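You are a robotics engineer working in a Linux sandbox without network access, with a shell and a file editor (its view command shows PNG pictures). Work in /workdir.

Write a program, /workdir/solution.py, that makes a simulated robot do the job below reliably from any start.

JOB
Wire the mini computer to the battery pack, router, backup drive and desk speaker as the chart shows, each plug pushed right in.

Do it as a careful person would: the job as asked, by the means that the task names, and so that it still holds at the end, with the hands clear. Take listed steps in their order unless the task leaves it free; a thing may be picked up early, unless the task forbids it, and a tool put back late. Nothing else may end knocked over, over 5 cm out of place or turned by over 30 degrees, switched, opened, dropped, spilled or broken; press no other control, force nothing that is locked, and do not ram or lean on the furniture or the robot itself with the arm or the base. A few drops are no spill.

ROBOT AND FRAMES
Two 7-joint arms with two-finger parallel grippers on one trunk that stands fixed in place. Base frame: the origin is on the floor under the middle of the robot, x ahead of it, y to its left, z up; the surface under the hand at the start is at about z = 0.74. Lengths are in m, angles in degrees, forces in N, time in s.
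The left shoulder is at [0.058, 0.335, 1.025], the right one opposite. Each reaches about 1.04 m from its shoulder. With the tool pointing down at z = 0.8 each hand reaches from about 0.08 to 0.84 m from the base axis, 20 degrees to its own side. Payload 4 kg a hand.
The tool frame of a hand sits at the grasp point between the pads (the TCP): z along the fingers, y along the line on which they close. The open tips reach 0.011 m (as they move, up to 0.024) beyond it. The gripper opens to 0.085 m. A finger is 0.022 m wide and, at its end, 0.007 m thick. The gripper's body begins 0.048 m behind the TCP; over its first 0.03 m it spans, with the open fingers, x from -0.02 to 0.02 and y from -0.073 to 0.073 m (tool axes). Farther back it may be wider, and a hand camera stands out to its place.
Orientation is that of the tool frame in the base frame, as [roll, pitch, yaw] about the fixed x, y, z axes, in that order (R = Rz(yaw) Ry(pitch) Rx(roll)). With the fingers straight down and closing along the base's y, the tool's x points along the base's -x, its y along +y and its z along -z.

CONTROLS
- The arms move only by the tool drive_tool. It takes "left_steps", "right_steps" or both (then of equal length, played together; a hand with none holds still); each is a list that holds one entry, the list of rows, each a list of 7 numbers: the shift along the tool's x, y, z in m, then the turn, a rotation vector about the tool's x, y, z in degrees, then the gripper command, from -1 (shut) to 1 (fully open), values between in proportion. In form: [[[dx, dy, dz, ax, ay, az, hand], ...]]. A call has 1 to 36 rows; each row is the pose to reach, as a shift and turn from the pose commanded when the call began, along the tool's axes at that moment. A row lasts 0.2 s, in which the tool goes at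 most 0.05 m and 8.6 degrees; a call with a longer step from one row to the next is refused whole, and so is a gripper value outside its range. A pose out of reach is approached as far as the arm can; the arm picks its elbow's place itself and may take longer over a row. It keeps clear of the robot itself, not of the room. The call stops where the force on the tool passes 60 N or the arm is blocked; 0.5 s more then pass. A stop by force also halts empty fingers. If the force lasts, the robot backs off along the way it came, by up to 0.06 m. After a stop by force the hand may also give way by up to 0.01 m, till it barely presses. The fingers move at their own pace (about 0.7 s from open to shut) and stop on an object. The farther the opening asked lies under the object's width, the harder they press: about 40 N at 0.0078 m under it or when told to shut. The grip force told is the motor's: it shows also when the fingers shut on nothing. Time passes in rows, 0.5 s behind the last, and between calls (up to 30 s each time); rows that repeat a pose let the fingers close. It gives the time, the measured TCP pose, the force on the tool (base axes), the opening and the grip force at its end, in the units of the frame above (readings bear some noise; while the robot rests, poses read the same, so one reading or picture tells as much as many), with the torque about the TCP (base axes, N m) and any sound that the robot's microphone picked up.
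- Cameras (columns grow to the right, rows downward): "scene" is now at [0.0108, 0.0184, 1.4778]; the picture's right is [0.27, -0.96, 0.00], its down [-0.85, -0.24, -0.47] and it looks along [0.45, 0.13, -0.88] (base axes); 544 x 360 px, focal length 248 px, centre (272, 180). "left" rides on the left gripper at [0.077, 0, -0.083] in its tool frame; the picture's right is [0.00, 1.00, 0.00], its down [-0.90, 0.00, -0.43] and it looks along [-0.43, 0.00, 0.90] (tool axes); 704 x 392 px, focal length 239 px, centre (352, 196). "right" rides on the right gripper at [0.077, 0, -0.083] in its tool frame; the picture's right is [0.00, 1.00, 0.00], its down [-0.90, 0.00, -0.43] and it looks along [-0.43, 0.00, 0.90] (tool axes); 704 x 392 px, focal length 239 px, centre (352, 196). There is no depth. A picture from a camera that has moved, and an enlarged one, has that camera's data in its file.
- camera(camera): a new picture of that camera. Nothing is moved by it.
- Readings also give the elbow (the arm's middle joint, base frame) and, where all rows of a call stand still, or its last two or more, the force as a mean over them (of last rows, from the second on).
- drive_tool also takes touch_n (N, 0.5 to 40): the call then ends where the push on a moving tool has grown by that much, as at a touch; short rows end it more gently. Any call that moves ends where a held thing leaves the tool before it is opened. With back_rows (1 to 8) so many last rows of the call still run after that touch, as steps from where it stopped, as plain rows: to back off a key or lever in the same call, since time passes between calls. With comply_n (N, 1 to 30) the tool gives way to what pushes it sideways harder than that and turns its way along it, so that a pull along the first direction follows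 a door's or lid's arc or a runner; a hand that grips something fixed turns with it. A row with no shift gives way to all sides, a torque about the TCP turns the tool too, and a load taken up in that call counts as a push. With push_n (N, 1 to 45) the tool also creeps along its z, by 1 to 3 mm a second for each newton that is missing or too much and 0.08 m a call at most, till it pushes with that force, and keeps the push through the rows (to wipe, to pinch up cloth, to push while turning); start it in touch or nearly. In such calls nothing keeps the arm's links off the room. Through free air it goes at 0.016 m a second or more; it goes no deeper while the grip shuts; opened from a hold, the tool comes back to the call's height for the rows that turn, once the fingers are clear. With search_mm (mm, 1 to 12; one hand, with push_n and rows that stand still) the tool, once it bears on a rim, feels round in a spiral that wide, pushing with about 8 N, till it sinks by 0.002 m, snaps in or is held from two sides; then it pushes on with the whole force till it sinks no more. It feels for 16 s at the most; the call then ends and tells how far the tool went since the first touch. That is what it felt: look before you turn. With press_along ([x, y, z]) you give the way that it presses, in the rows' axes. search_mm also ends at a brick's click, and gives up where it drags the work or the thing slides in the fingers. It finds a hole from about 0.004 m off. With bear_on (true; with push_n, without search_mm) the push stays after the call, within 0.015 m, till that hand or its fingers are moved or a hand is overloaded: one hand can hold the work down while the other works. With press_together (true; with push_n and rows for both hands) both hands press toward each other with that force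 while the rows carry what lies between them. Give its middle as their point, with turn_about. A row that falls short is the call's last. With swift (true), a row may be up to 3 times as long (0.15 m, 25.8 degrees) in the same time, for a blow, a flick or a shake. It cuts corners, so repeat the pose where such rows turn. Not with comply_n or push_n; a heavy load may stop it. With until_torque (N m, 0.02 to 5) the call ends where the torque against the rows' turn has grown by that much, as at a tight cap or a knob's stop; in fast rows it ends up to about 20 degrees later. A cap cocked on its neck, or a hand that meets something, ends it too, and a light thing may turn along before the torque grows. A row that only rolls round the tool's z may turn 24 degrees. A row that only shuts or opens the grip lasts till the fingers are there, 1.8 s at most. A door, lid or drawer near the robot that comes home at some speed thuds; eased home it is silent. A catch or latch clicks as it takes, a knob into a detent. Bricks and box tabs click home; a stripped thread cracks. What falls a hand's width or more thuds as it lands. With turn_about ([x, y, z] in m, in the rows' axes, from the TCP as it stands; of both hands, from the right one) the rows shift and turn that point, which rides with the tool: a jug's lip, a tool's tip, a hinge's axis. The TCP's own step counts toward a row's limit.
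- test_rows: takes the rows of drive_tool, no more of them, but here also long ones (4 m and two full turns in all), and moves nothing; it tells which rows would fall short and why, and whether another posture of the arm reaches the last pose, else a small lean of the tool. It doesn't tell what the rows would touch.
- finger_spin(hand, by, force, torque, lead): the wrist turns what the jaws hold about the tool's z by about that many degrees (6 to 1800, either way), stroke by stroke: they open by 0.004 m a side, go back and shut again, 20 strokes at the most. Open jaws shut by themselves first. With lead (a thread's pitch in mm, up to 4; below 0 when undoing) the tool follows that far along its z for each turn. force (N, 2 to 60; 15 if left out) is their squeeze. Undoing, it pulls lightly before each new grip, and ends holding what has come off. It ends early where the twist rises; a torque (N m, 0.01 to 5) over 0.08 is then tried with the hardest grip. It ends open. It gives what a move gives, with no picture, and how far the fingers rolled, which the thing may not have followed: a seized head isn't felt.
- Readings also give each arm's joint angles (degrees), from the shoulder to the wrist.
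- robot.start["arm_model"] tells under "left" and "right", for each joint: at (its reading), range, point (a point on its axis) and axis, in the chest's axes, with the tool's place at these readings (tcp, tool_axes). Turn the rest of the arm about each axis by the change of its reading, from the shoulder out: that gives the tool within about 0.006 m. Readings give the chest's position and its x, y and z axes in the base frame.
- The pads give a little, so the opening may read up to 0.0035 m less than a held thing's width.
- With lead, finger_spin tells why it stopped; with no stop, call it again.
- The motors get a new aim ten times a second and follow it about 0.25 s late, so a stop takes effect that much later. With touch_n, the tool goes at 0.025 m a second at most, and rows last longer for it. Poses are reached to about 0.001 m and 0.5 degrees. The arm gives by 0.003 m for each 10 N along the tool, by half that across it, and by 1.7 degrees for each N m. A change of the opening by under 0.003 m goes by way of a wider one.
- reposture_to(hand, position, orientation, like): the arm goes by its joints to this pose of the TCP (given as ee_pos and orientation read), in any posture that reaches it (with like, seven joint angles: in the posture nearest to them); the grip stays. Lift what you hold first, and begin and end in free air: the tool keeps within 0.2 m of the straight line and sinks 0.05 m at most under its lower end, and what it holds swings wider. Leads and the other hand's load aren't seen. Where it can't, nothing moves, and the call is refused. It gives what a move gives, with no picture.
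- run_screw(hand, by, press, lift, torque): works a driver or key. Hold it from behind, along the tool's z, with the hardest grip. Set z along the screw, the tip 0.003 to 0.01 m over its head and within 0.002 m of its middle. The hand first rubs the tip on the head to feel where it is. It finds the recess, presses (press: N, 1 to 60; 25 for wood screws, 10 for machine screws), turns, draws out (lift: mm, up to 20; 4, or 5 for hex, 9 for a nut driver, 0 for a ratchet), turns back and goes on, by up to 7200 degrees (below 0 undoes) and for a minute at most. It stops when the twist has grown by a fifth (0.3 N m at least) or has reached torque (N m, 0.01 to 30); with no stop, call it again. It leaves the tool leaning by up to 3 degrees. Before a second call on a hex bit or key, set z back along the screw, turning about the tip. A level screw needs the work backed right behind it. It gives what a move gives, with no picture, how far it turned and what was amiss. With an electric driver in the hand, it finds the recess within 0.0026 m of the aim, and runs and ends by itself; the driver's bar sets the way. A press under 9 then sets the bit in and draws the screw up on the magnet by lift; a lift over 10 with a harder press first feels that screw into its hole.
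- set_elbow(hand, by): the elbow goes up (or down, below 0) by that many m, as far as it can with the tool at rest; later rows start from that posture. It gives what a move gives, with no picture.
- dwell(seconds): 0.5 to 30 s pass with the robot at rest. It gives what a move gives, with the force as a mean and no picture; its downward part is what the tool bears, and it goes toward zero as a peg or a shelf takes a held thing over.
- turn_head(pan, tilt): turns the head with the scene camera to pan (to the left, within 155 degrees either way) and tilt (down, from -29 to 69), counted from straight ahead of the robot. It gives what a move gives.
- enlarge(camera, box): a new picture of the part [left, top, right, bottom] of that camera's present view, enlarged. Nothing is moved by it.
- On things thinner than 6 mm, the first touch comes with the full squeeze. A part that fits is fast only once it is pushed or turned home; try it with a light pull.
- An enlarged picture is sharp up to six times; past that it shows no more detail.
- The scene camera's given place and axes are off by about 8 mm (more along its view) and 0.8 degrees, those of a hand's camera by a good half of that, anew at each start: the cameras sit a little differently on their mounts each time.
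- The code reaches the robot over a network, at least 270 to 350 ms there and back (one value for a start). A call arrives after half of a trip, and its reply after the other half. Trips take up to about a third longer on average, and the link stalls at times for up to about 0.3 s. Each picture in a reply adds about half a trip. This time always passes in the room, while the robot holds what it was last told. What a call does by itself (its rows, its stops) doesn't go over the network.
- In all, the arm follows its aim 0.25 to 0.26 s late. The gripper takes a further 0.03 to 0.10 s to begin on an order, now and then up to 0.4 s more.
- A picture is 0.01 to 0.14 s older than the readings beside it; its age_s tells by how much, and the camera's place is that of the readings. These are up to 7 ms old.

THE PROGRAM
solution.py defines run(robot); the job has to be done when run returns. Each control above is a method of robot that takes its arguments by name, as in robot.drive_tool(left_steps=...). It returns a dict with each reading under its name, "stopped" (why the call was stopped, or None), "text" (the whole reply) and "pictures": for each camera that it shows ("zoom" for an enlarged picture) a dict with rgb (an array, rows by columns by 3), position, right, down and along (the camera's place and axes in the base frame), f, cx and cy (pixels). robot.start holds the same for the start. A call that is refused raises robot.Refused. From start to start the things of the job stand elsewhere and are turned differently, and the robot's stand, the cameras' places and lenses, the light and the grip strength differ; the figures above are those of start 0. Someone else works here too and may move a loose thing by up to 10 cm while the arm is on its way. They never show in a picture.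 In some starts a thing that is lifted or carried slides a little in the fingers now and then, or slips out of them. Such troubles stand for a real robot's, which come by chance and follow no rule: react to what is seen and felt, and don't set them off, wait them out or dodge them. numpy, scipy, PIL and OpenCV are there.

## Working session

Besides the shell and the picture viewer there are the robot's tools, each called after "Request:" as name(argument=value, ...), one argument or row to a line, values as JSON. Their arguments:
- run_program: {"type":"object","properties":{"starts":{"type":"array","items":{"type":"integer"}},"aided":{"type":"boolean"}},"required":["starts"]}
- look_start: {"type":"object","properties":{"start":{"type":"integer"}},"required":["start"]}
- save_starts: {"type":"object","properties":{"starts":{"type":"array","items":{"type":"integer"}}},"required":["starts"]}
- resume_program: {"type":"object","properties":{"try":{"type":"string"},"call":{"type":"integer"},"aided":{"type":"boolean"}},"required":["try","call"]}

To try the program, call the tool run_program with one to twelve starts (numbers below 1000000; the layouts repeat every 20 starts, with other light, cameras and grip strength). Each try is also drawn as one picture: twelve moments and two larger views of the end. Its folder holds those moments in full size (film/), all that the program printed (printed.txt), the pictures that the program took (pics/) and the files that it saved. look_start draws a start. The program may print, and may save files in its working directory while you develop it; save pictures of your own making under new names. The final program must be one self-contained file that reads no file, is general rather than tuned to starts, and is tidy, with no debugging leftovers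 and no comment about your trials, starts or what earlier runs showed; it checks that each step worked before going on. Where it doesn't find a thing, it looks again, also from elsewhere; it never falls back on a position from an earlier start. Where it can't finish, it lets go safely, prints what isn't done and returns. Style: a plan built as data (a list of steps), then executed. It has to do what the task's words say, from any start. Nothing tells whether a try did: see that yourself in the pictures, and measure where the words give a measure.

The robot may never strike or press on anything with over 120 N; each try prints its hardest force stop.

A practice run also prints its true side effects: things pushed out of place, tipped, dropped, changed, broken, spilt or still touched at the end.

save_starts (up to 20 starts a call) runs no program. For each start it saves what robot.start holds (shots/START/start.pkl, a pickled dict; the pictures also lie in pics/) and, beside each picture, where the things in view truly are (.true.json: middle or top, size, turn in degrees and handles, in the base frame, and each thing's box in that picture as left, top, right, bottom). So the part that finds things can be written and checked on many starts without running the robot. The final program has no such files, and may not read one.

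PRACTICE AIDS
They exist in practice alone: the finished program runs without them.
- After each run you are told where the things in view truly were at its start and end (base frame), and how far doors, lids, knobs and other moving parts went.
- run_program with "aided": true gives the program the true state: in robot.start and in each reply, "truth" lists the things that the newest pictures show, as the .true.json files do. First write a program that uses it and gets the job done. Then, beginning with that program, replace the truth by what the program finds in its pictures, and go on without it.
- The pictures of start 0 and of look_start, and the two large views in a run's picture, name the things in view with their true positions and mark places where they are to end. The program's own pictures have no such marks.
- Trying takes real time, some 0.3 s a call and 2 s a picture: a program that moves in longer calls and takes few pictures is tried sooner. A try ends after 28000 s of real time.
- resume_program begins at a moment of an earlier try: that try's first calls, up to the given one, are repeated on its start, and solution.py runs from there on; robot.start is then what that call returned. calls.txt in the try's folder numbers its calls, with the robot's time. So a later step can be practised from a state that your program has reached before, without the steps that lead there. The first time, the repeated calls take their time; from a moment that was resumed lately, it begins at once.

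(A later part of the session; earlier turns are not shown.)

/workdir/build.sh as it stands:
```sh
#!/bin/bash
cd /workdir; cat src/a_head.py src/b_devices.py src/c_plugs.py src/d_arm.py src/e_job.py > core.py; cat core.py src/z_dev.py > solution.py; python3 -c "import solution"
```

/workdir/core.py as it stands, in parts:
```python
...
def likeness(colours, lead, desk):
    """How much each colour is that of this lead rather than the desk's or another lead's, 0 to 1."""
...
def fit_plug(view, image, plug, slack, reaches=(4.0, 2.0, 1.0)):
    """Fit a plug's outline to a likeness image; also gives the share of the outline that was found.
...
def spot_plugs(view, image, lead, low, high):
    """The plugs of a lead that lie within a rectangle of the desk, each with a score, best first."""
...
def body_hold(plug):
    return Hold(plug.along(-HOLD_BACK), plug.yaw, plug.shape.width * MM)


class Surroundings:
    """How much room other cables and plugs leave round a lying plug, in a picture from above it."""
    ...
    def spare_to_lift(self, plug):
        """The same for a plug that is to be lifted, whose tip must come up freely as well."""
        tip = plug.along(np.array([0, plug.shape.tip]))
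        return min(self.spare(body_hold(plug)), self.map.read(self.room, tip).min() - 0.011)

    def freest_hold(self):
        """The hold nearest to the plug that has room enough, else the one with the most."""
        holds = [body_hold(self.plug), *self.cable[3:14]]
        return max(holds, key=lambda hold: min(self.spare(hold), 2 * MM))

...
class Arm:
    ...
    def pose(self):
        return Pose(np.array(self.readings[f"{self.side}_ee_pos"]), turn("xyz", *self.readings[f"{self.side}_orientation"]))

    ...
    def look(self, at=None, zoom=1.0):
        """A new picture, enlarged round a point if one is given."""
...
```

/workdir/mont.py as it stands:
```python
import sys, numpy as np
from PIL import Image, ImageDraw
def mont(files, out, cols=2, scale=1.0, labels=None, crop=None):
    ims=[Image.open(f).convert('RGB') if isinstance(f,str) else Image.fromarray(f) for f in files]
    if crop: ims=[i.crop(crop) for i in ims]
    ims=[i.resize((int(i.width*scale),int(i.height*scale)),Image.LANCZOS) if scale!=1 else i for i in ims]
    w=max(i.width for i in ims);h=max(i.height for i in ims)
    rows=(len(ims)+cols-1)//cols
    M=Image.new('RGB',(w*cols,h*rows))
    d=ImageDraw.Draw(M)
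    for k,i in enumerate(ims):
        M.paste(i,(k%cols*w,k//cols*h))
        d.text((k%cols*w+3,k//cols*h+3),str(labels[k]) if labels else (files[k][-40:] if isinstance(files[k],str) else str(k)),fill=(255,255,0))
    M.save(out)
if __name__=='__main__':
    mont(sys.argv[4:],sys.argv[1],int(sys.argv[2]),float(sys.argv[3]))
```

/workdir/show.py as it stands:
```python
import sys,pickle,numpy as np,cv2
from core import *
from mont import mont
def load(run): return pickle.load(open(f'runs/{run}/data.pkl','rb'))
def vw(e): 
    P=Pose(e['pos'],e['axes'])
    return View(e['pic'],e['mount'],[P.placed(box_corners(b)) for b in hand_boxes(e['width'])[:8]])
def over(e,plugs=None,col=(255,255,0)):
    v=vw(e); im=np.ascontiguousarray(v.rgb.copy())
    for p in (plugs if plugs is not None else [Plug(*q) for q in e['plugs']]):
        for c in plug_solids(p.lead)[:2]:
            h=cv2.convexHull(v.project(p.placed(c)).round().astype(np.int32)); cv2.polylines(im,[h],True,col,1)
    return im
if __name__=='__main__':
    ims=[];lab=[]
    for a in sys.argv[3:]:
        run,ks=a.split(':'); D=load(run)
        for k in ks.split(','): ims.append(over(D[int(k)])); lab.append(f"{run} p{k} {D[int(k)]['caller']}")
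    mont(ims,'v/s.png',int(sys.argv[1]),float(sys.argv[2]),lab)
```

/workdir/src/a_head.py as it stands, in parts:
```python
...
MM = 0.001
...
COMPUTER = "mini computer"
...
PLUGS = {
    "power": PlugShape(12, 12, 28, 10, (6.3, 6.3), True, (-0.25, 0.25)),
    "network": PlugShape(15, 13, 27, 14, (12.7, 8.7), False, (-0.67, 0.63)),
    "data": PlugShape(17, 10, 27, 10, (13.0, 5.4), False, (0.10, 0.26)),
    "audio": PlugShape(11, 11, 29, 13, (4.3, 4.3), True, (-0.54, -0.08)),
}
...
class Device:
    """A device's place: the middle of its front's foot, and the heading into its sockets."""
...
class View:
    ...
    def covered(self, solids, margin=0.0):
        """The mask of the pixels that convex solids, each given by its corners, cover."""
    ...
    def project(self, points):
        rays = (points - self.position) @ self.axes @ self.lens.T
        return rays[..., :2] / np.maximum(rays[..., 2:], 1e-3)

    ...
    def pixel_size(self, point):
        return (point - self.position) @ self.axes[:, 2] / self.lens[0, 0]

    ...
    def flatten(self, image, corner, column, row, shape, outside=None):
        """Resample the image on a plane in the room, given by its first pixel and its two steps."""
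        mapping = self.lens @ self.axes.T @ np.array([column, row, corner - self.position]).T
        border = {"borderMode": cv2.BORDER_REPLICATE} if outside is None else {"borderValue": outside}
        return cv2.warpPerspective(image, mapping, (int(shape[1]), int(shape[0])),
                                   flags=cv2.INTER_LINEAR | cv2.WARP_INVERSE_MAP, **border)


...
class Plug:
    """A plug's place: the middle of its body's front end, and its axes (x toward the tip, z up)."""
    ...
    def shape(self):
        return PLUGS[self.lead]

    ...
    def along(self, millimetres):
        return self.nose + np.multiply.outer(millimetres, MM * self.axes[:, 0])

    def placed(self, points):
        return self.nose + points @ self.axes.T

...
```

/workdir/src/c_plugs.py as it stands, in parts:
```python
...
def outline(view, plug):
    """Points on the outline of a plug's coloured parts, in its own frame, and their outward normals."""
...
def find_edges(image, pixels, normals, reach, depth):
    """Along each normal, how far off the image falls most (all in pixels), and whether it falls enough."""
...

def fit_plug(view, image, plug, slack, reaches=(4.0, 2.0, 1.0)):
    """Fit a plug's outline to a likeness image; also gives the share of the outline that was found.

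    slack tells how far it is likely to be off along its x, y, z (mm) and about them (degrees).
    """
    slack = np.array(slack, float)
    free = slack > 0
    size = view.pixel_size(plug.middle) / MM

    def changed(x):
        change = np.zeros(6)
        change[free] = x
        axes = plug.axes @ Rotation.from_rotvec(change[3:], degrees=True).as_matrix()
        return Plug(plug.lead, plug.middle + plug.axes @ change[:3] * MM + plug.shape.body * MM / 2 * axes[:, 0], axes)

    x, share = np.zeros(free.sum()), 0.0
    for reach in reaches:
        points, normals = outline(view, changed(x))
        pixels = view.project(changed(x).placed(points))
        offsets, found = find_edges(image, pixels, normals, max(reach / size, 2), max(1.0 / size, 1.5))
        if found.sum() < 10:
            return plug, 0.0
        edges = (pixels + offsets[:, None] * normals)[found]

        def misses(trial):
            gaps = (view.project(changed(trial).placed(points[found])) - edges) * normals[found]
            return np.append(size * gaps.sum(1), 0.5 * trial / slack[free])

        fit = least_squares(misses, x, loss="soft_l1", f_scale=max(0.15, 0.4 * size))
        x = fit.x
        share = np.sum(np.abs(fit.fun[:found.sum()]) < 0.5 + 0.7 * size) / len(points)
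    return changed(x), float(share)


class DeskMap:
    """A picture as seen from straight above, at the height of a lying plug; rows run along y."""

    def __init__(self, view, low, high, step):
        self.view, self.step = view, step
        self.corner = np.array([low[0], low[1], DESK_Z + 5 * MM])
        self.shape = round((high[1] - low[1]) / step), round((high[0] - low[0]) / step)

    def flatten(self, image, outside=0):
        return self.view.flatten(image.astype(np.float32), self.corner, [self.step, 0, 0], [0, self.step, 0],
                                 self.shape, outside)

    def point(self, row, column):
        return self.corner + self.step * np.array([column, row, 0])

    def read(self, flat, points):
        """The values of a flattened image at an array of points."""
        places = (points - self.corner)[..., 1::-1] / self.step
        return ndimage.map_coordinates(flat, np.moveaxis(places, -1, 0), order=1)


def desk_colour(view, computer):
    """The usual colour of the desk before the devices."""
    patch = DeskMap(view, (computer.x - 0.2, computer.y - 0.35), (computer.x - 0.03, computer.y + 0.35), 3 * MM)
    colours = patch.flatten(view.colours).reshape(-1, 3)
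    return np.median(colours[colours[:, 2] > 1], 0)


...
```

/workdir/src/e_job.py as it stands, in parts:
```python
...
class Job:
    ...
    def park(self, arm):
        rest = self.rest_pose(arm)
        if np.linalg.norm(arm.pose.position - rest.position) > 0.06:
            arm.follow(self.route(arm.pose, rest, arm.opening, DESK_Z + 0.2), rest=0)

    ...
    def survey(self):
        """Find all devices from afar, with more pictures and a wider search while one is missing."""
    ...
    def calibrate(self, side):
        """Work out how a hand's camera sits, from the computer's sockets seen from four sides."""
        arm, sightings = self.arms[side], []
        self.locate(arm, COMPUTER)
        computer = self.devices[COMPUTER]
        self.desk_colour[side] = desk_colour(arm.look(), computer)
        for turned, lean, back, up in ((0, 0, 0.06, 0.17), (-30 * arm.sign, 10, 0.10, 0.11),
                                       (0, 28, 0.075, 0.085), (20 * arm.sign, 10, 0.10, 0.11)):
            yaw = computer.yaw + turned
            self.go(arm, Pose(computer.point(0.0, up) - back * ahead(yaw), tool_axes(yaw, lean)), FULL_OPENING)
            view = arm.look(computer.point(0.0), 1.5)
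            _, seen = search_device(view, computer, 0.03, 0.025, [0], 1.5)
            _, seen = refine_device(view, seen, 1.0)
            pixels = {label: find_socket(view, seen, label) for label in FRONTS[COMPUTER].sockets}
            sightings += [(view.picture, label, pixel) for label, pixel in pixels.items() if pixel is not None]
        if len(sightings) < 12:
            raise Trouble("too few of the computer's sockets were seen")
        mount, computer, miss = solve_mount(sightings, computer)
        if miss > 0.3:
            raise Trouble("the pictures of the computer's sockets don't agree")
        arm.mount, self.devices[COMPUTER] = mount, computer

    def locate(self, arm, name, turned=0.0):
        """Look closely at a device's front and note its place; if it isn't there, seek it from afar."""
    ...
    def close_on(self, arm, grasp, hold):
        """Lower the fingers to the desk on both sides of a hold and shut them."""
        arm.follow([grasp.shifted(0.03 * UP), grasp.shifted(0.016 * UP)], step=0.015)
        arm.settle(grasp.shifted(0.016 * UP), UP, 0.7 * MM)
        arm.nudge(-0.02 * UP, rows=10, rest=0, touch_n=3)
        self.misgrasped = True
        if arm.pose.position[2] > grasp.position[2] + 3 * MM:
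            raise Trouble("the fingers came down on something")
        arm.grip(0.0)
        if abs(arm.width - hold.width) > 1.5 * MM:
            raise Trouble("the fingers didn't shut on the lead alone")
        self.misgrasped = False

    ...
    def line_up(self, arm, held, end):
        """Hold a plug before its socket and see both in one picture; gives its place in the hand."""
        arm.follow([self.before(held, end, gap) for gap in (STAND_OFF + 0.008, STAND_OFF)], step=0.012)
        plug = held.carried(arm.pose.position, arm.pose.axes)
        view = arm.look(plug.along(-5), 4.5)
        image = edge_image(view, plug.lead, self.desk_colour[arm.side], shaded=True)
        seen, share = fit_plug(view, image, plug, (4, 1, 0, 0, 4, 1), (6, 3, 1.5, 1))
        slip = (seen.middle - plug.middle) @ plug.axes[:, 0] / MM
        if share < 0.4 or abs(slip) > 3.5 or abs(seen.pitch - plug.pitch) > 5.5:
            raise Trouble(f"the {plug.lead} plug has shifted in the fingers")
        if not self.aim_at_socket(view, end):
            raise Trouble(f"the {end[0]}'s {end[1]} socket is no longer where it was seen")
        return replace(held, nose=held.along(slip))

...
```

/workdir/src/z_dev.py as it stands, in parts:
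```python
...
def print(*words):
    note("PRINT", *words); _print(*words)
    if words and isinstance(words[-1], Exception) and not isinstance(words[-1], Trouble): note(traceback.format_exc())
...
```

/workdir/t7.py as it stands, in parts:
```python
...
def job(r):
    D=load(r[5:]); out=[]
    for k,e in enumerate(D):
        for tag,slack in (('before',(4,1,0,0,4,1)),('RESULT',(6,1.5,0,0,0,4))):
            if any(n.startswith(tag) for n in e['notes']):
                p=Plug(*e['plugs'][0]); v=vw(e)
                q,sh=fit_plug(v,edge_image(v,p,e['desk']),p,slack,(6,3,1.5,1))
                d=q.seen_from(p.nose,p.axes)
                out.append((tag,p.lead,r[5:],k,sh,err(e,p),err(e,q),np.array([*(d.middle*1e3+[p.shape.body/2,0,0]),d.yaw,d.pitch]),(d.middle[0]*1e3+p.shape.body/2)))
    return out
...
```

View /workdir/v/s.png

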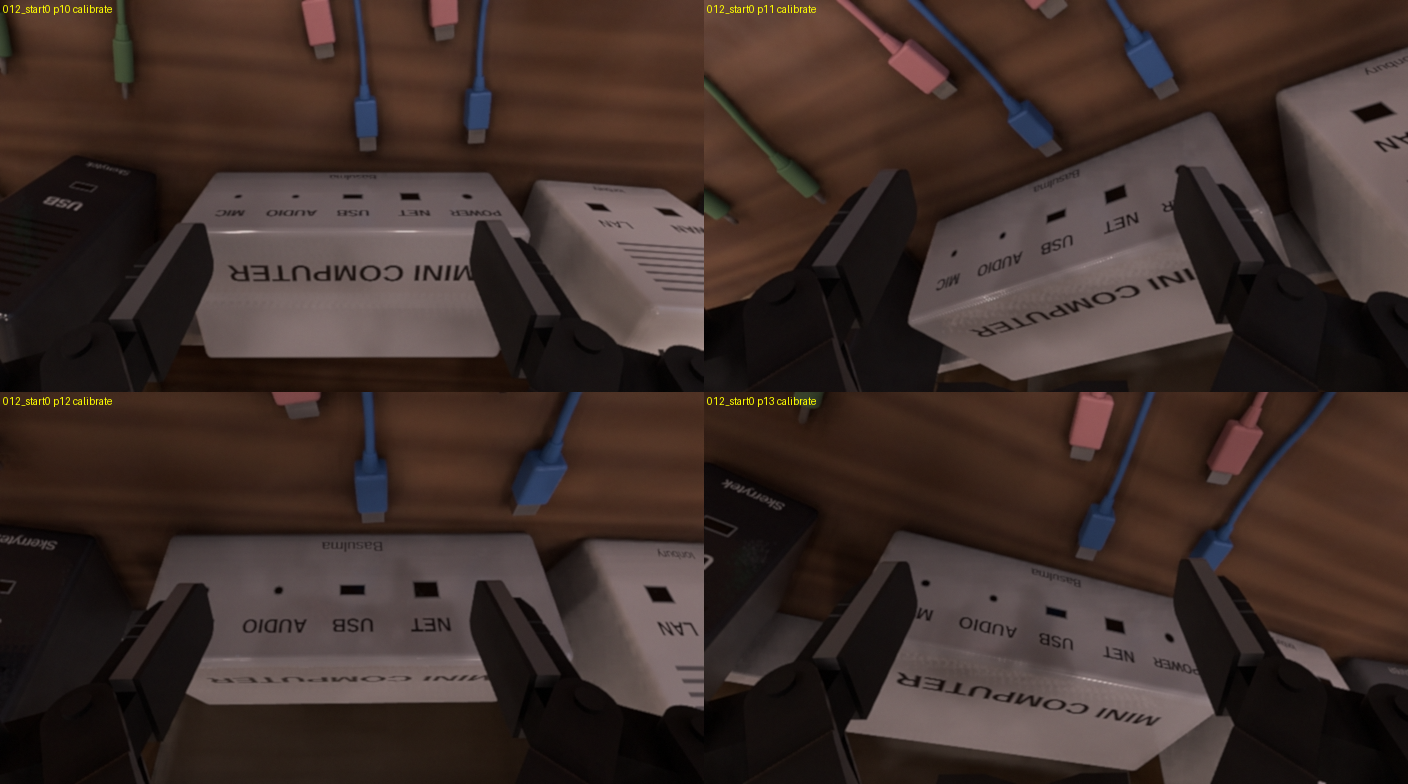

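```bash
cd /workdir && cat > down.py <<'E'
from show import *
def panel(run,k):
    D=load(run); e=D[k]; v=vw(e); devs={n:Device(n,*d) for n,d in e['devices'].items()}
    shown=~v.covered([*v.fingers,*(d.corners for d in devs.values())],3*MM)
    ims={l:likeness(v.colours,l,e['desk'])*shown for l in PLUGS}
    p=Plug(*e['plugs'][0]); S=Surroundings(v,p,ims)
    im=np.ascontiguousarray(S.map.flatten(v.rgb).astype(np.uint8)); im=np.clip(im*1.4,0,255).astype(np.uint8)
    im[S.room<0.5*MM]=(255,255,255)
    P=lambda q:tuple(int(round(x)) for x in ((q-S.map.corner)[:2]/MM))
    for h in S.cable: cv2.circle(im,P(h.point),1,(255,255,0),-1)
    h=S.freest_hold(); cv2.circle(im,P(h.point),int(h.room_needed/MM),(255,0,0),1)
    b=body_hold(p); cv2.circle(im,P(b.point),int(b.room_needed/MM),(0,255,255),1)
    for n in e['notes']:
        if n.startswith('SLIDE'):
            import re; s=[float(x) for x in re.search(r'shift \[(.*?)\]',n).group(1).split()]
            cv2.arrowedLine(im,P(p.middle),P(p.middle+np.array(s)*MM),(0,255,0),1)
    return np.ascontiguousarray(im.transpose(1,0,2)[::-1,::-1][60:370,50:350]), '%s p%d %.1f'%(run,k,S.spare_to_lift(p)*1e3)
if __name__=='__main__':
    R=[]
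    for a in sys.argv[1:]:
        if ':' in a:
            run,ks=a.split(':'); R+=[panel(run,int(k)) for k in ks.split(',')]
        else: R+=[panel(a,k) for k,e in enumerate(load(a)) if any(n.startswith('SLIDE') for n in e['notes'])]
    mont([r[0] for r in R],'v/s.png',5,1.0,[r[1] for r in R])
E
grep -E "down|SLIDE|gripped|PRINT|PUSH|!!" runs/012_start0/log.txt | sed -n '22,70p' | cut -c1-130; python3 down.py 012_start0; python3 - <<'E'
import pickle
C=pickle.load(open('/workdir/runs/012_start0/calls.pkl','rb'))
print([(c['n'],c['reply']['right_gripper_width']) for c in C if 'grip' in c['by'] and 'close_on' in c['by']][4:])
E
```

```text
[227 406s p51] down spare -1.7 at [449.7  33.8 745. ] yaw -2.5 pitch 0.0 TRUE-est [-0.7 -1.8  0. ] yaw -0.5 tilt 89
[227 406s p51] SLIDE by 4.5 back 115 spare 2.1 shift [-20.  20.   0.] to spare 16.3
[233 417s p51] PRINT wire data - the fingers didn't shut on the lead alone
[247 442s p55] down spare -2.8 at [449.5  34.5 745. ] yaw -4.8 pitch 0.0 TRUE-est [-0.4 -1.6  0. ] yaw -1.2 tilt 89
[247 442s p55] SLIDE by 4.5 back 115 spare 2.2 shift [-20.  20.   0.] to spare 15.6
[253 453s p55] PRINT wire data - the fingers didn't shut on the lead alone
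[267 478s p59] down spare -2.8 at [449.5  35.2 745. ] yaw -5.3 pitch 0.0 TRUE-est [-0.3 -2.2  0. ] yaw -0.7 tilt 89
[267 478s p59] SLIDE by 4.5 back 115 spare 1.8 shift [-20.  20.   0.] to spare 15.5
[273 490s p59] PRINT wire data - the fingers didn't shut on the lead alone
[287 515s p63] down spare -1.8 at [449.   37.9 745. ] yaw -5.7 pitch 0.0 TRUE-est [-0.8 -1.9  0. ] yaw -1.3 tilt 89
[287 515s p63] SLIDE by 4.5 back 115 spare 2.0 shift [-20.  20.   0.] to spare 13.3
[293 526s p63] PRINT wire data - the fingers didn't shut on the lead alone
[307 553s p67] down spare 1.1 at [448.7  41.5 745. ] yaw -6.0 pitch 0.0 TRUE-est [-0.5 -1.5  0. ] yaw -1.0 tilt 89
[307 553s p67] SLIDE by 4.5 back 115 spare 2.7 shift [-20.  10.   0.] to spare 9.8
[313 565s p67] PRINT wire data - the fingers didn't shut on the lead alone
[327 592s p71] down spare 5.2 at [449.1  45.7 745. ] yaw -4.6 pitch 0.0 TRUE-est [-0.9 -1.8  0. ] yaw -1.4 tilt 89
[327 592s p71] SLIDE by 17 back 16 spare 5.2 shift [-20.  10.   0.] to spare 12.6
[333 604s p71] gripped 16.6 [ 0.3 -1.   0.1]
[340 614s p72] PRINT wire data - the data plug is no longer where it was seen
[351 637s p76] down spare 12.3 at [429.9  57.7 745. ] yaw -5.0 pitch 0.0 TRUE-est [-0.7 -1.7  0. ] yaw 1.0 tilt 88
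[358 650s p77] gripped 16.8 [0.1 0.2 0. ]
[366 664s p78] PUSH False n=3 F=6 [-3.7  0.1 -0.2] [-1.  -0.3 -0.1]-0 [ 1.2 -0.1  0. ]2 [ 1.4 -0.   0. ]6
[379 682s p79] PUSH True n=6 F=12 [-2.6  0.8 -0.3] [-0.3 -0.   0.5]-0 [ 1.6 -0.7  0. ]2 [ 3.1 -1.1 -0.1]5 [ 4.7 -1.5  0. ]8 [ 6.  
[390 702s p83] down spare 11.6 at [465.7 -50.  745. ] yaw 16.0 pitch 0.0 TRUE-est [-1.2 -1.7  0. ] yaw 0.0 tilt 90
[396 714s p84] gripped 17.2 [ 0.7 -0.8  0. ]
[405 729s p85] PUSH False n=4 F=8 [-3.2 -0.3  0.2] [-0.9 -0.2  0.2]-1 [ 1.7  0.2 -0.8]0 [1.6 0.4 0. ]5 [1.9 0.4 0.1]8
[415 744s p86] PUSH True n=6 F=11 [-2.9  0.2  0.2] [-0.7  0.2 -0.3]0 [ 1.2 -0.3 -0.4]3 [ 3.2 -1.1  0. ]5 [ 4.7 -1.4 -0.1]8 [ 5.7 -
[432 777s p93] down spare 53.3 at [ 476.8 -260.6  745.5] yaw -11.2 pitch 0.0 TRUE-est [ 2.1 -1.8 -0.5] yaw 0.2 tilt 90
[439 790s p94] gripped 10.8 [0.4 0.  0. ]
[451 809s p95] PUSH True n=7 F=10 [-2.4 -0.1 -0.3] [-0.7  0.1 -0.4]-0 [ 1.8 -1.1  0.5]1 [ 4.  -1.2 -0.1]2 [ 7.3 -1.3 -0.1]2 [ 8.5 
[462 829s p99] down spare -11.7 at [ 493.9 -183.1  745.5] yaw 31.0 pitch 0.0 TRUE-est [-0.1 -1.9  0.5] yaw -1.0 tilt 90
[462 829s p99] SLIDE by 4.5 back 57 spare 5.6 shift [-29.6 -40.6   0. ] to spare 13.8
[469 842s p99] gripped 3 [ 0.2 -0.3 -0.1]
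[476 854s p100] down spare 12.3 at [ 461.9 -219.8  745.5] yaw 32.2 pitch 0.0 TRUE-est [ 0.5 -2.7  0.5] yaw -0.2 tilt 90
[483 866s p101] gripped 11 [ 1.1  0.1 -0.3]
[491 880s p102] PUSH False n=3 F=7 [-2.6 -0.1 -0.1] [-0.2 -0.2 -0.1]-1 [ 0.3 -0.1 -0. ]3 [ 1.3 -0.8 -0.2]7
[505 901s p103] PUSH True n=8 F=13 [-3.  -0.1 -0.3] [-1.4  0.3 -0.6]1 [ 1.4 -0.8  0.1]1 [ 1.9 -0.9  0.2]6 [ 5.1 -1.7  0.2]4 [ 8.2 
[531 968s p112] PRINT Done: all four leads are plugged in at both ends.
[(170, 0.0853), (213, 0.0025), (233, 0.0023), (253, 0.0024), (273, 0.0024), (293, 0.0026), (313, 0.0023), (333, 0.0166), (358, 0.0168), (396, 0.0172), (439, 0.0108), (469, 0.003), (483, 0.011)]
```

View /workdir/v/s.png

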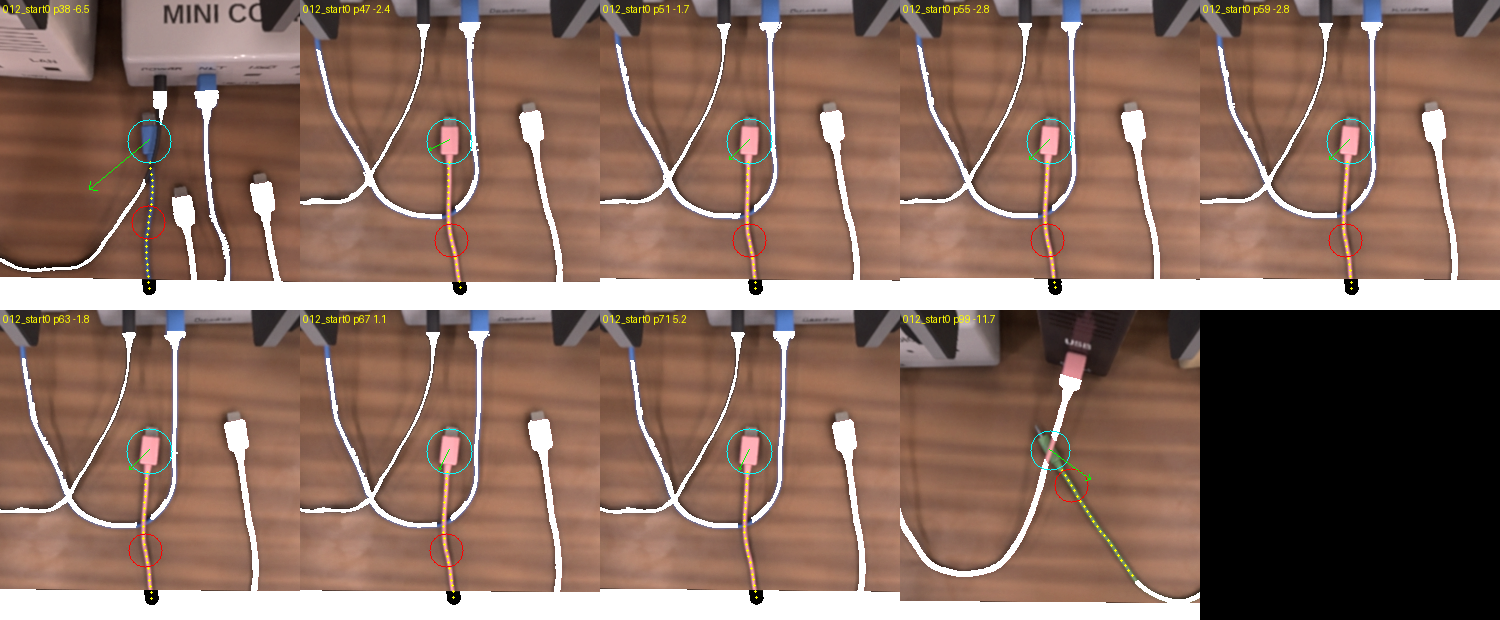

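```bash
cd /workdir && grep -E " p7[12]\]" runs/012_start0/log.txt | cut -c1-250; python3 show.py 2 1.0 012_start0:71,72,78,102
```

```text
[327 592s p71] spotted data [(0.84, ([464., -49.]), 9), (0.64, ([449.,  46.]), -5), (0.41, ([343.,  50.]), 180), (0.38, ([376.,  54.]), 12), (0.37, ([336., -73.]), -159), (0.35, ([404., -52.]), 22)]
[327 592s p71] down spare 5.2 at [449.1  45.7 745. ] yaw -4.6 pitch 0.0 TRUE-est [-0.9 -1.8  0. ] yaw -1.4 tilt 89
[327 592s p71] SLIDE by 17 back 16 spare 5.2 shift [-20.  10.   0.] to spare 12.6
[333 604s p71] gripped 16.6 [ 0.3 -1.   0.1]
[340 614s p72] spotted data [(0.85, ([464., -49.]), 10), (0.6, ([430.,  58.]), -4), (0.4, ([320.,  56.]), -173), (0.36, ([367., -56.]), 173), (0.35, ([373.,  65.]), 16), (0.35, ([411., -52.]), 172)]
[340 614s p72] PRINT wire data - the data plug is no longer where it was seen
```

View /workdir/v/s.png

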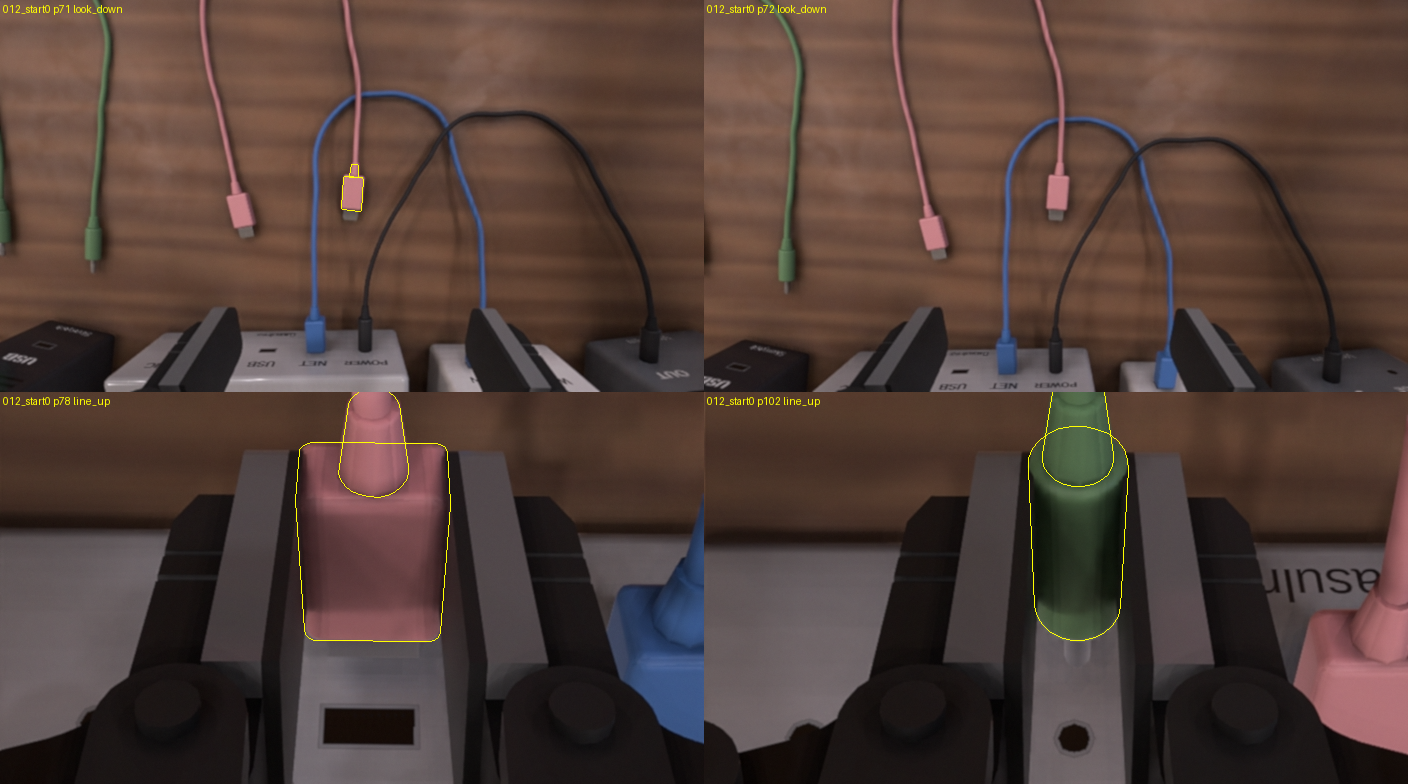

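```bash
cd /workdir && cat > t13.py <<'E'
from show import *
D=load('012_start0'); ims=[]
for k in (71,72):
    e=D[k]; v=vw(e); im=likeness(v.colours,'data',e['desk'])
    for s,p in spot_plugs(v,im,'data',(0.33,-0.1),(0.55,0.15))[:2]:
        q,sh=fit_plug(v,im,p,(5,5,0,0,0,15)); q2,sh2=fit_plug(v,im,p,(5,5,3,0,0,15)); print(k,s,sh,sh2,q2.middle)
        c=v.project(p.along(-18)).astype(int); sl=np.s_[c[1]-45:c[1]+45,c[0]-30:c[0]+30]
        a=over(e,[p])[sl]; b=np.dstack([(im[sl]*255).astype(np.uint8)]*3)
        ims.append(cv2.resize(np.hstack([a,b]),(360,270),interpolation=cv2.INTER_NEAREST))
mont(ims,'v/s.png',4,1.0,['']*4)
E
python3 t13.py
```

```text
71 0.8364476 0.7213114754098361 0.9016393442622951 [ 0.46113601 -0.04194731  0.76509453]
71 0.6369294 0.2966101694915254 0.9152542372881356 [0.44660942 0.04643251 0.77727913]
72 0.85643196 0.7540983606557377 0.8770491803278688 [ 0.45963997 -0.04173094  0.76433301]
72 0.59738904 0.20168067226890757 0.9322033898305084 [0.42718449 0.0576754  0.77627483]
```

View /workdir/v/s.png

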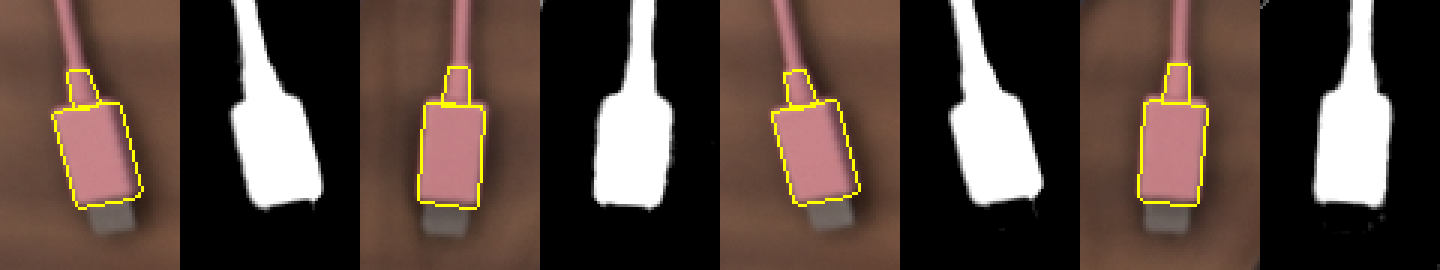

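```bash
cd /workdir && python3 - <<'E'
s=open('src/c_plugs.py').read()
a=s.index('def fit_plug'); b=s.index('class DeskMap')
s=s[:a]+'''def fit_plug(view, image, plug, slack, reaches=(4.0, 2.0, 1.0)):
    """Fit a plug's outline to an image of its colour; also gives the share of the outline that was found.

    slack tells how far it is likely to be off along its x, y, z (mm) and about them (degrees).
    A seventh unknown takes up how far the colour spreads beyond the outline.
    """
    size = view.pixel_size(plug.middle) / MM
    slack = np.append(slack, 0.2 + 0.3 * size)
    free = slack > 0

    def changed(x):
        change = np.zeros(7)
        change[free] = x
        axes = plug.axes @ Rotation.from_rotvec(change[3:6], degrees=True).as_matrix()
        return Plug(plug.lead, plug.middle + plug.axes @ change[:3] * MM + plug.shape.body * MM / 2 * axes[:, 0], axes)

    x, share = np.zeros(free.sum()), 0.0
    for reach in reaches:
        points, normals = outline(view, changed(x))
        pixels = view.project(changed(x).placed(points)) + x[-1] / size * normals
        offsets, found = find_edges(image, pixels, normals, max(reach / size, 2), max(1.0 / size, 1.5))
        if found.sum() < 10:
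            return plug, 0.0
        edges = (pixels + offsets[:, None] * normals)[found]

        def misses(trial):
            gaps = (view.project(changed(trial).placed(points[found])) - edges) * normals[found]
            return np.append(size * gaps.sum(1) + trial[-1], 0.5 * trial / slack[free])

        spread = np.append(np.full(len(x) - 1, np.inf), 0.5 + size)
        fit = least_squares(misses, x, bounds=(-spread, spread), loss="soft_l1", f_scale=max(0.15, 0.4 * size))
        x = fit.x
        share = np.sum(np.abs(fit.fun[:found.sum()]) < 0.5 + 0.7 * size) / len(points)
    return changed(x), float(share)


'''+s[b:]
open('src/c_plugs.py','w').write(s)
s=open('src/e_job.py').read()
s=s.replace('''        self.locate(arm, COMPUTER)
        computer = self.devices[COMPUTER]
        self.desk_colour[side] = desk_colour(arm.look(), computer)
        for turned, lean, back, up in ((0, 0, 0.06, 0.17), (-30 * arm.sign, 10, 0.10, 0.11),
                                       (0, 28, 0.075, 0.085), (20 * arm.sign, 10, 0.10, 0.11)):
''','''        computer = self.devices[COMPUTER]
        for turned, lean, back, up in ((0, 0, 0.06, 0.21), (-30 * arm.sign, 10, 0.10, 0.15),
                                       (0, 28, 0.075, 0.125), (20 * arm.sign, 10, 0.10, 0.15)):
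''')
s=s.replace('''            view = arm.look(computer.point(0.0), 1.5)
''','''            if side not in self.desk_colour:
                self.desk_colour[side] = desk_colour(arm.look(), computer)
            view = arm.look(computer.point(0.0), 1.5)
''')
s=s.replace('''        if len(sightings) < 12:
            raise''','''        if len(sightings) < 12:
            self.park(arm)
            self.survey()
            raise''')
s=s.replace('''if abs(arm.width - hold.width) > 1.5 * MM:''','''if not hold.width - 3.5 * MM < arm.width < hold.width + 1.5 * MM:''')
s=s.replace('''(4, 1, 0, 0, 4, 1), (6, 3, 1.5, 1))
        slip = (seen.middle - plug.middle) @ plug.axes[:, 0] / MM
        if share < 0.4 or abs(slip) > 3.5 or''','''(4, 2, 0, 0, 4, 1), (6, 3, 1.5, 1))
        slip = seen.middle - plug.middle
        if share < 0.4 or abs(slip @ plug.axes[:, 0]) > 3.5 * MM or''')
s=s.replace('replace(held, nose=held.along(slip))','replace(held, nose=held.nose + slip @ arm.pose.axes)')
open('src/e_job.py','w').write(s)
E
./build.sh; python3 t13.py; sed -i "s/edge_image(v,p,e\['desk'\])/edge_image(v,p.lead,e['desk'],tag=='before')/; s/(4,1,0,0,4,1)/(4,2,0,0,4,1)/" t7.py; python3 t7.py | cut -c1-170 | head -30
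```

```text
71 0.98014975 0.9915254237288136 0.9915254237288136 [0.44767648 0.04610379 0.74787087]
71 0.9675951 0.9590163934426229 0.9508196721311475 [ 0.46305452 -0.04997653  0.74333061]
72 0.9838368 0.9745762711864406 0.9745762711864406 [0.42840709 0.0576557  0.74672538]
72 0.9670876 0.9590163934426229 0.9590163934426229 [ 0.46356601 -0.05107648  0.7412226 ]
before power 39 share min/med 0.63 0.84 change mean [-0.4  0.6  0.  -0.   1.9] sd [0.5 0.6 0.  1.  2.1] max [1.5 2.3 0.  3.3 5.3]
     010_start10 15 0.91 true-held [-0.2  0.  -0.3  0.7  0.8] fit-held [-0.3  0.4  0.   0.1  4.4]
     011_start11 23 0.88 true-held [-2.1  0.6 -0.   0.  -0. ] fit-held [ 0.6  0.4 -0.  -0.1 -5.3]
     011_start17 15 0.90 true-held [-0.5 -0.2 -0.4 -0.7 -0.1] fit-held [-0.1  0.3  0.  -0.6  4.1]
before network 32 share min/med 0.58 0.99 change mean [ 0.2  0.5 -0.  -0.1  0.7] sd [0.7 0.7 0.  0.2 0.9] max [1.6 1.8 0.  0.5 2.3]
     011_start7 39 0.99 true-held [-7.2  0.1  1.3 -0.9  4.1] fit-held [-5.   1.3 -0.  -0.1  4.5]
     010_start9 31 1.00 true-held [-2.6  0.3  0.  -0.  -0. ] fit-held [-2.7  0.6 -0.   0.   1.2]
     010_start10 39 1.00 true-held [ 6.3  0.4  2.3 -0.6  4.1] fit-held [ 8.   0.5 -0.  -0.4  5.3]
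     010_start19 31 1.00 true-held [-3.3  0.4  0.2 -0.1 -0.1] fit-held [-1.6  0.5 -0.  -0.3  0.1]
before data 41 share min/med 0.62 0.77 change mean [ 0.2  0.5  0.   0.5 -0.1] sd [0.6 0.6 0.  1.4 0.9] max [1.7 2.3 0.  4.4 2.2]
before audio 37 share min/med 0.60 0.93 change mean [ 0.2  0.4 -0.   0.4 -0. ] sd [0.7 0.7 0.  0.7 0.9] max [1.7 1.8 0.  2.4 2.2]
     010_start10 71 0.98 true-held [ 3.4 -0.6 -0.2  1.4 -9.2] fit-held [ 2.  -0.2 -0.  -2.4 -9.2]
RESULT power 39 share min/med 0.96 1.00 change mean [ 1.  -0.   0.  -0.4  0. ] sd [0.5 0.2 0.  0.5 0. ] max [2.  0.5 0.  2.3 0. ]
RESULT network 37 share min/med 0.80 1.00 change mean [-0.   0.4  0.  -1.2  0. ] sd [0.5 0.6 0.  1.6 0. ] max [1.  2.3 0.  6.7 0. ]
     011_start5 33 0.99 true-held [-10.5  -2.3  -2.    6.6   5. ] fit-held [-10.7  -3.4   0.    7.3   0. ]
RESULT data 39 share min/med 0.82 1.00 change mean [-0.1 -0.   0.   0.2  0. ] sd [0.3 0.2 0.  0.3 0. ] max [1.1 0.4 0.  1.4 0. ]
     011_start13 49 0.00 true-held [-10.3   4.4 -35.    6.    0. ] fit-held [-0.  0.  0. -0.  0.]
RESULT audio 31 share min/med 0.97 1.00 change mean [ 0.6 -0.1  0.   0.2  0. ] sd [0.5 0.2 0.  0.3 0. ] max [1.5 0.5 0.  0.8 0. ]
     010_start10 73 0.00 true-held [-10.9   1.6 -34.   36.2   0. ] fit-held [ 0.  0.  0. -0.  0.]
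```

```bash
cd /workdir && sed -i 's/abs(seen.pitch - plug.pitch) > 5.5/abs(seen.pitch - plug.pitch) > 7/' src/e_job.py && ./build.sh && cat > brief.py <<'E'
import sys,re,glob,numpy as np
"""brief.py RUNPREFIX... : one line per start with stats + notable events"""
num=lambda s:[float(x) for x in re.findall(r'-?\d+\.?\d*',s)]
for d in sys.argv[1:]:
  for f in sorted(glob.glob(f'runs/{d}*/log.txt'), key=lambda s:(s[:9],int(re.search(r'start(\d+)',s).group(1)))):
    L=[re.match(r'\[(\d+) (\d+)s p(\S+)\] (.*)',l) for l in open(f)]; L=[m.groups() for m in L if m]
    T=[l[3] for l in L]
    loc=[float(re.search(r' (0\.\d+) \(',t).group(1)) for t in T if t.startswith('located') and re.search(r' (0\.\d+) \(',t)]
    ih=np.array([num(t)[:3] for t in T if t.startswith('inhand')]).reshape(-1,3)
    cal=[' '.join(t.split()[1:3]) for t in T if t.startswith('calib')]
    ey=[num(t.split('TRUE-est')[1])[1] for t in T if t.startswith('close') and 'TRUE' in t]
    seat=[]
    for i,t in enumerate(T):
        if t.startswith('EXAMINE') and ' True' in t:
            fits=[num(x)[:2] for x in T[i-2:i]]; fits[1][1]-=8; seat.append(max(fits))
    seat=np.array(seat).reshape(-1,2)
    print('==',f[5:-8],L[-1][1]+'s',L[-1][0],'calls cal',cal,'loc>=%.2f'%min(loc,default=0),
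          'inhand sh>=%.2f dx<=%.1f dp<=%.1f'%(ih[:,0].min(initial=1),np.abs(ih[:,1]).max(initial=0),np.abs(ih[:,2]).max(initial=0)),
          'seat sh>=%.2f dx %.1f..%.1f'%(seat[:,0].min(initial=1),seat[:,1].min(initial=9),seat[:,1].max(initial=-9)), 'ey %.1f'%np.mean(ey) if ey else '')
    for n,c,p,t in L:
        if t.startswith(('SLIDE','PUSH False','!!','RESEAT',"can't",'Traceback')) or t.startswith('PRINT') and 'Done' not in t or t.startswith('PUSH') and float(re.search(r'F=(\d+)',t).group(1))>16:
            print('   c%s p%s %s'%(n,p,t[:170]))
E
```

```text
(no output)
```

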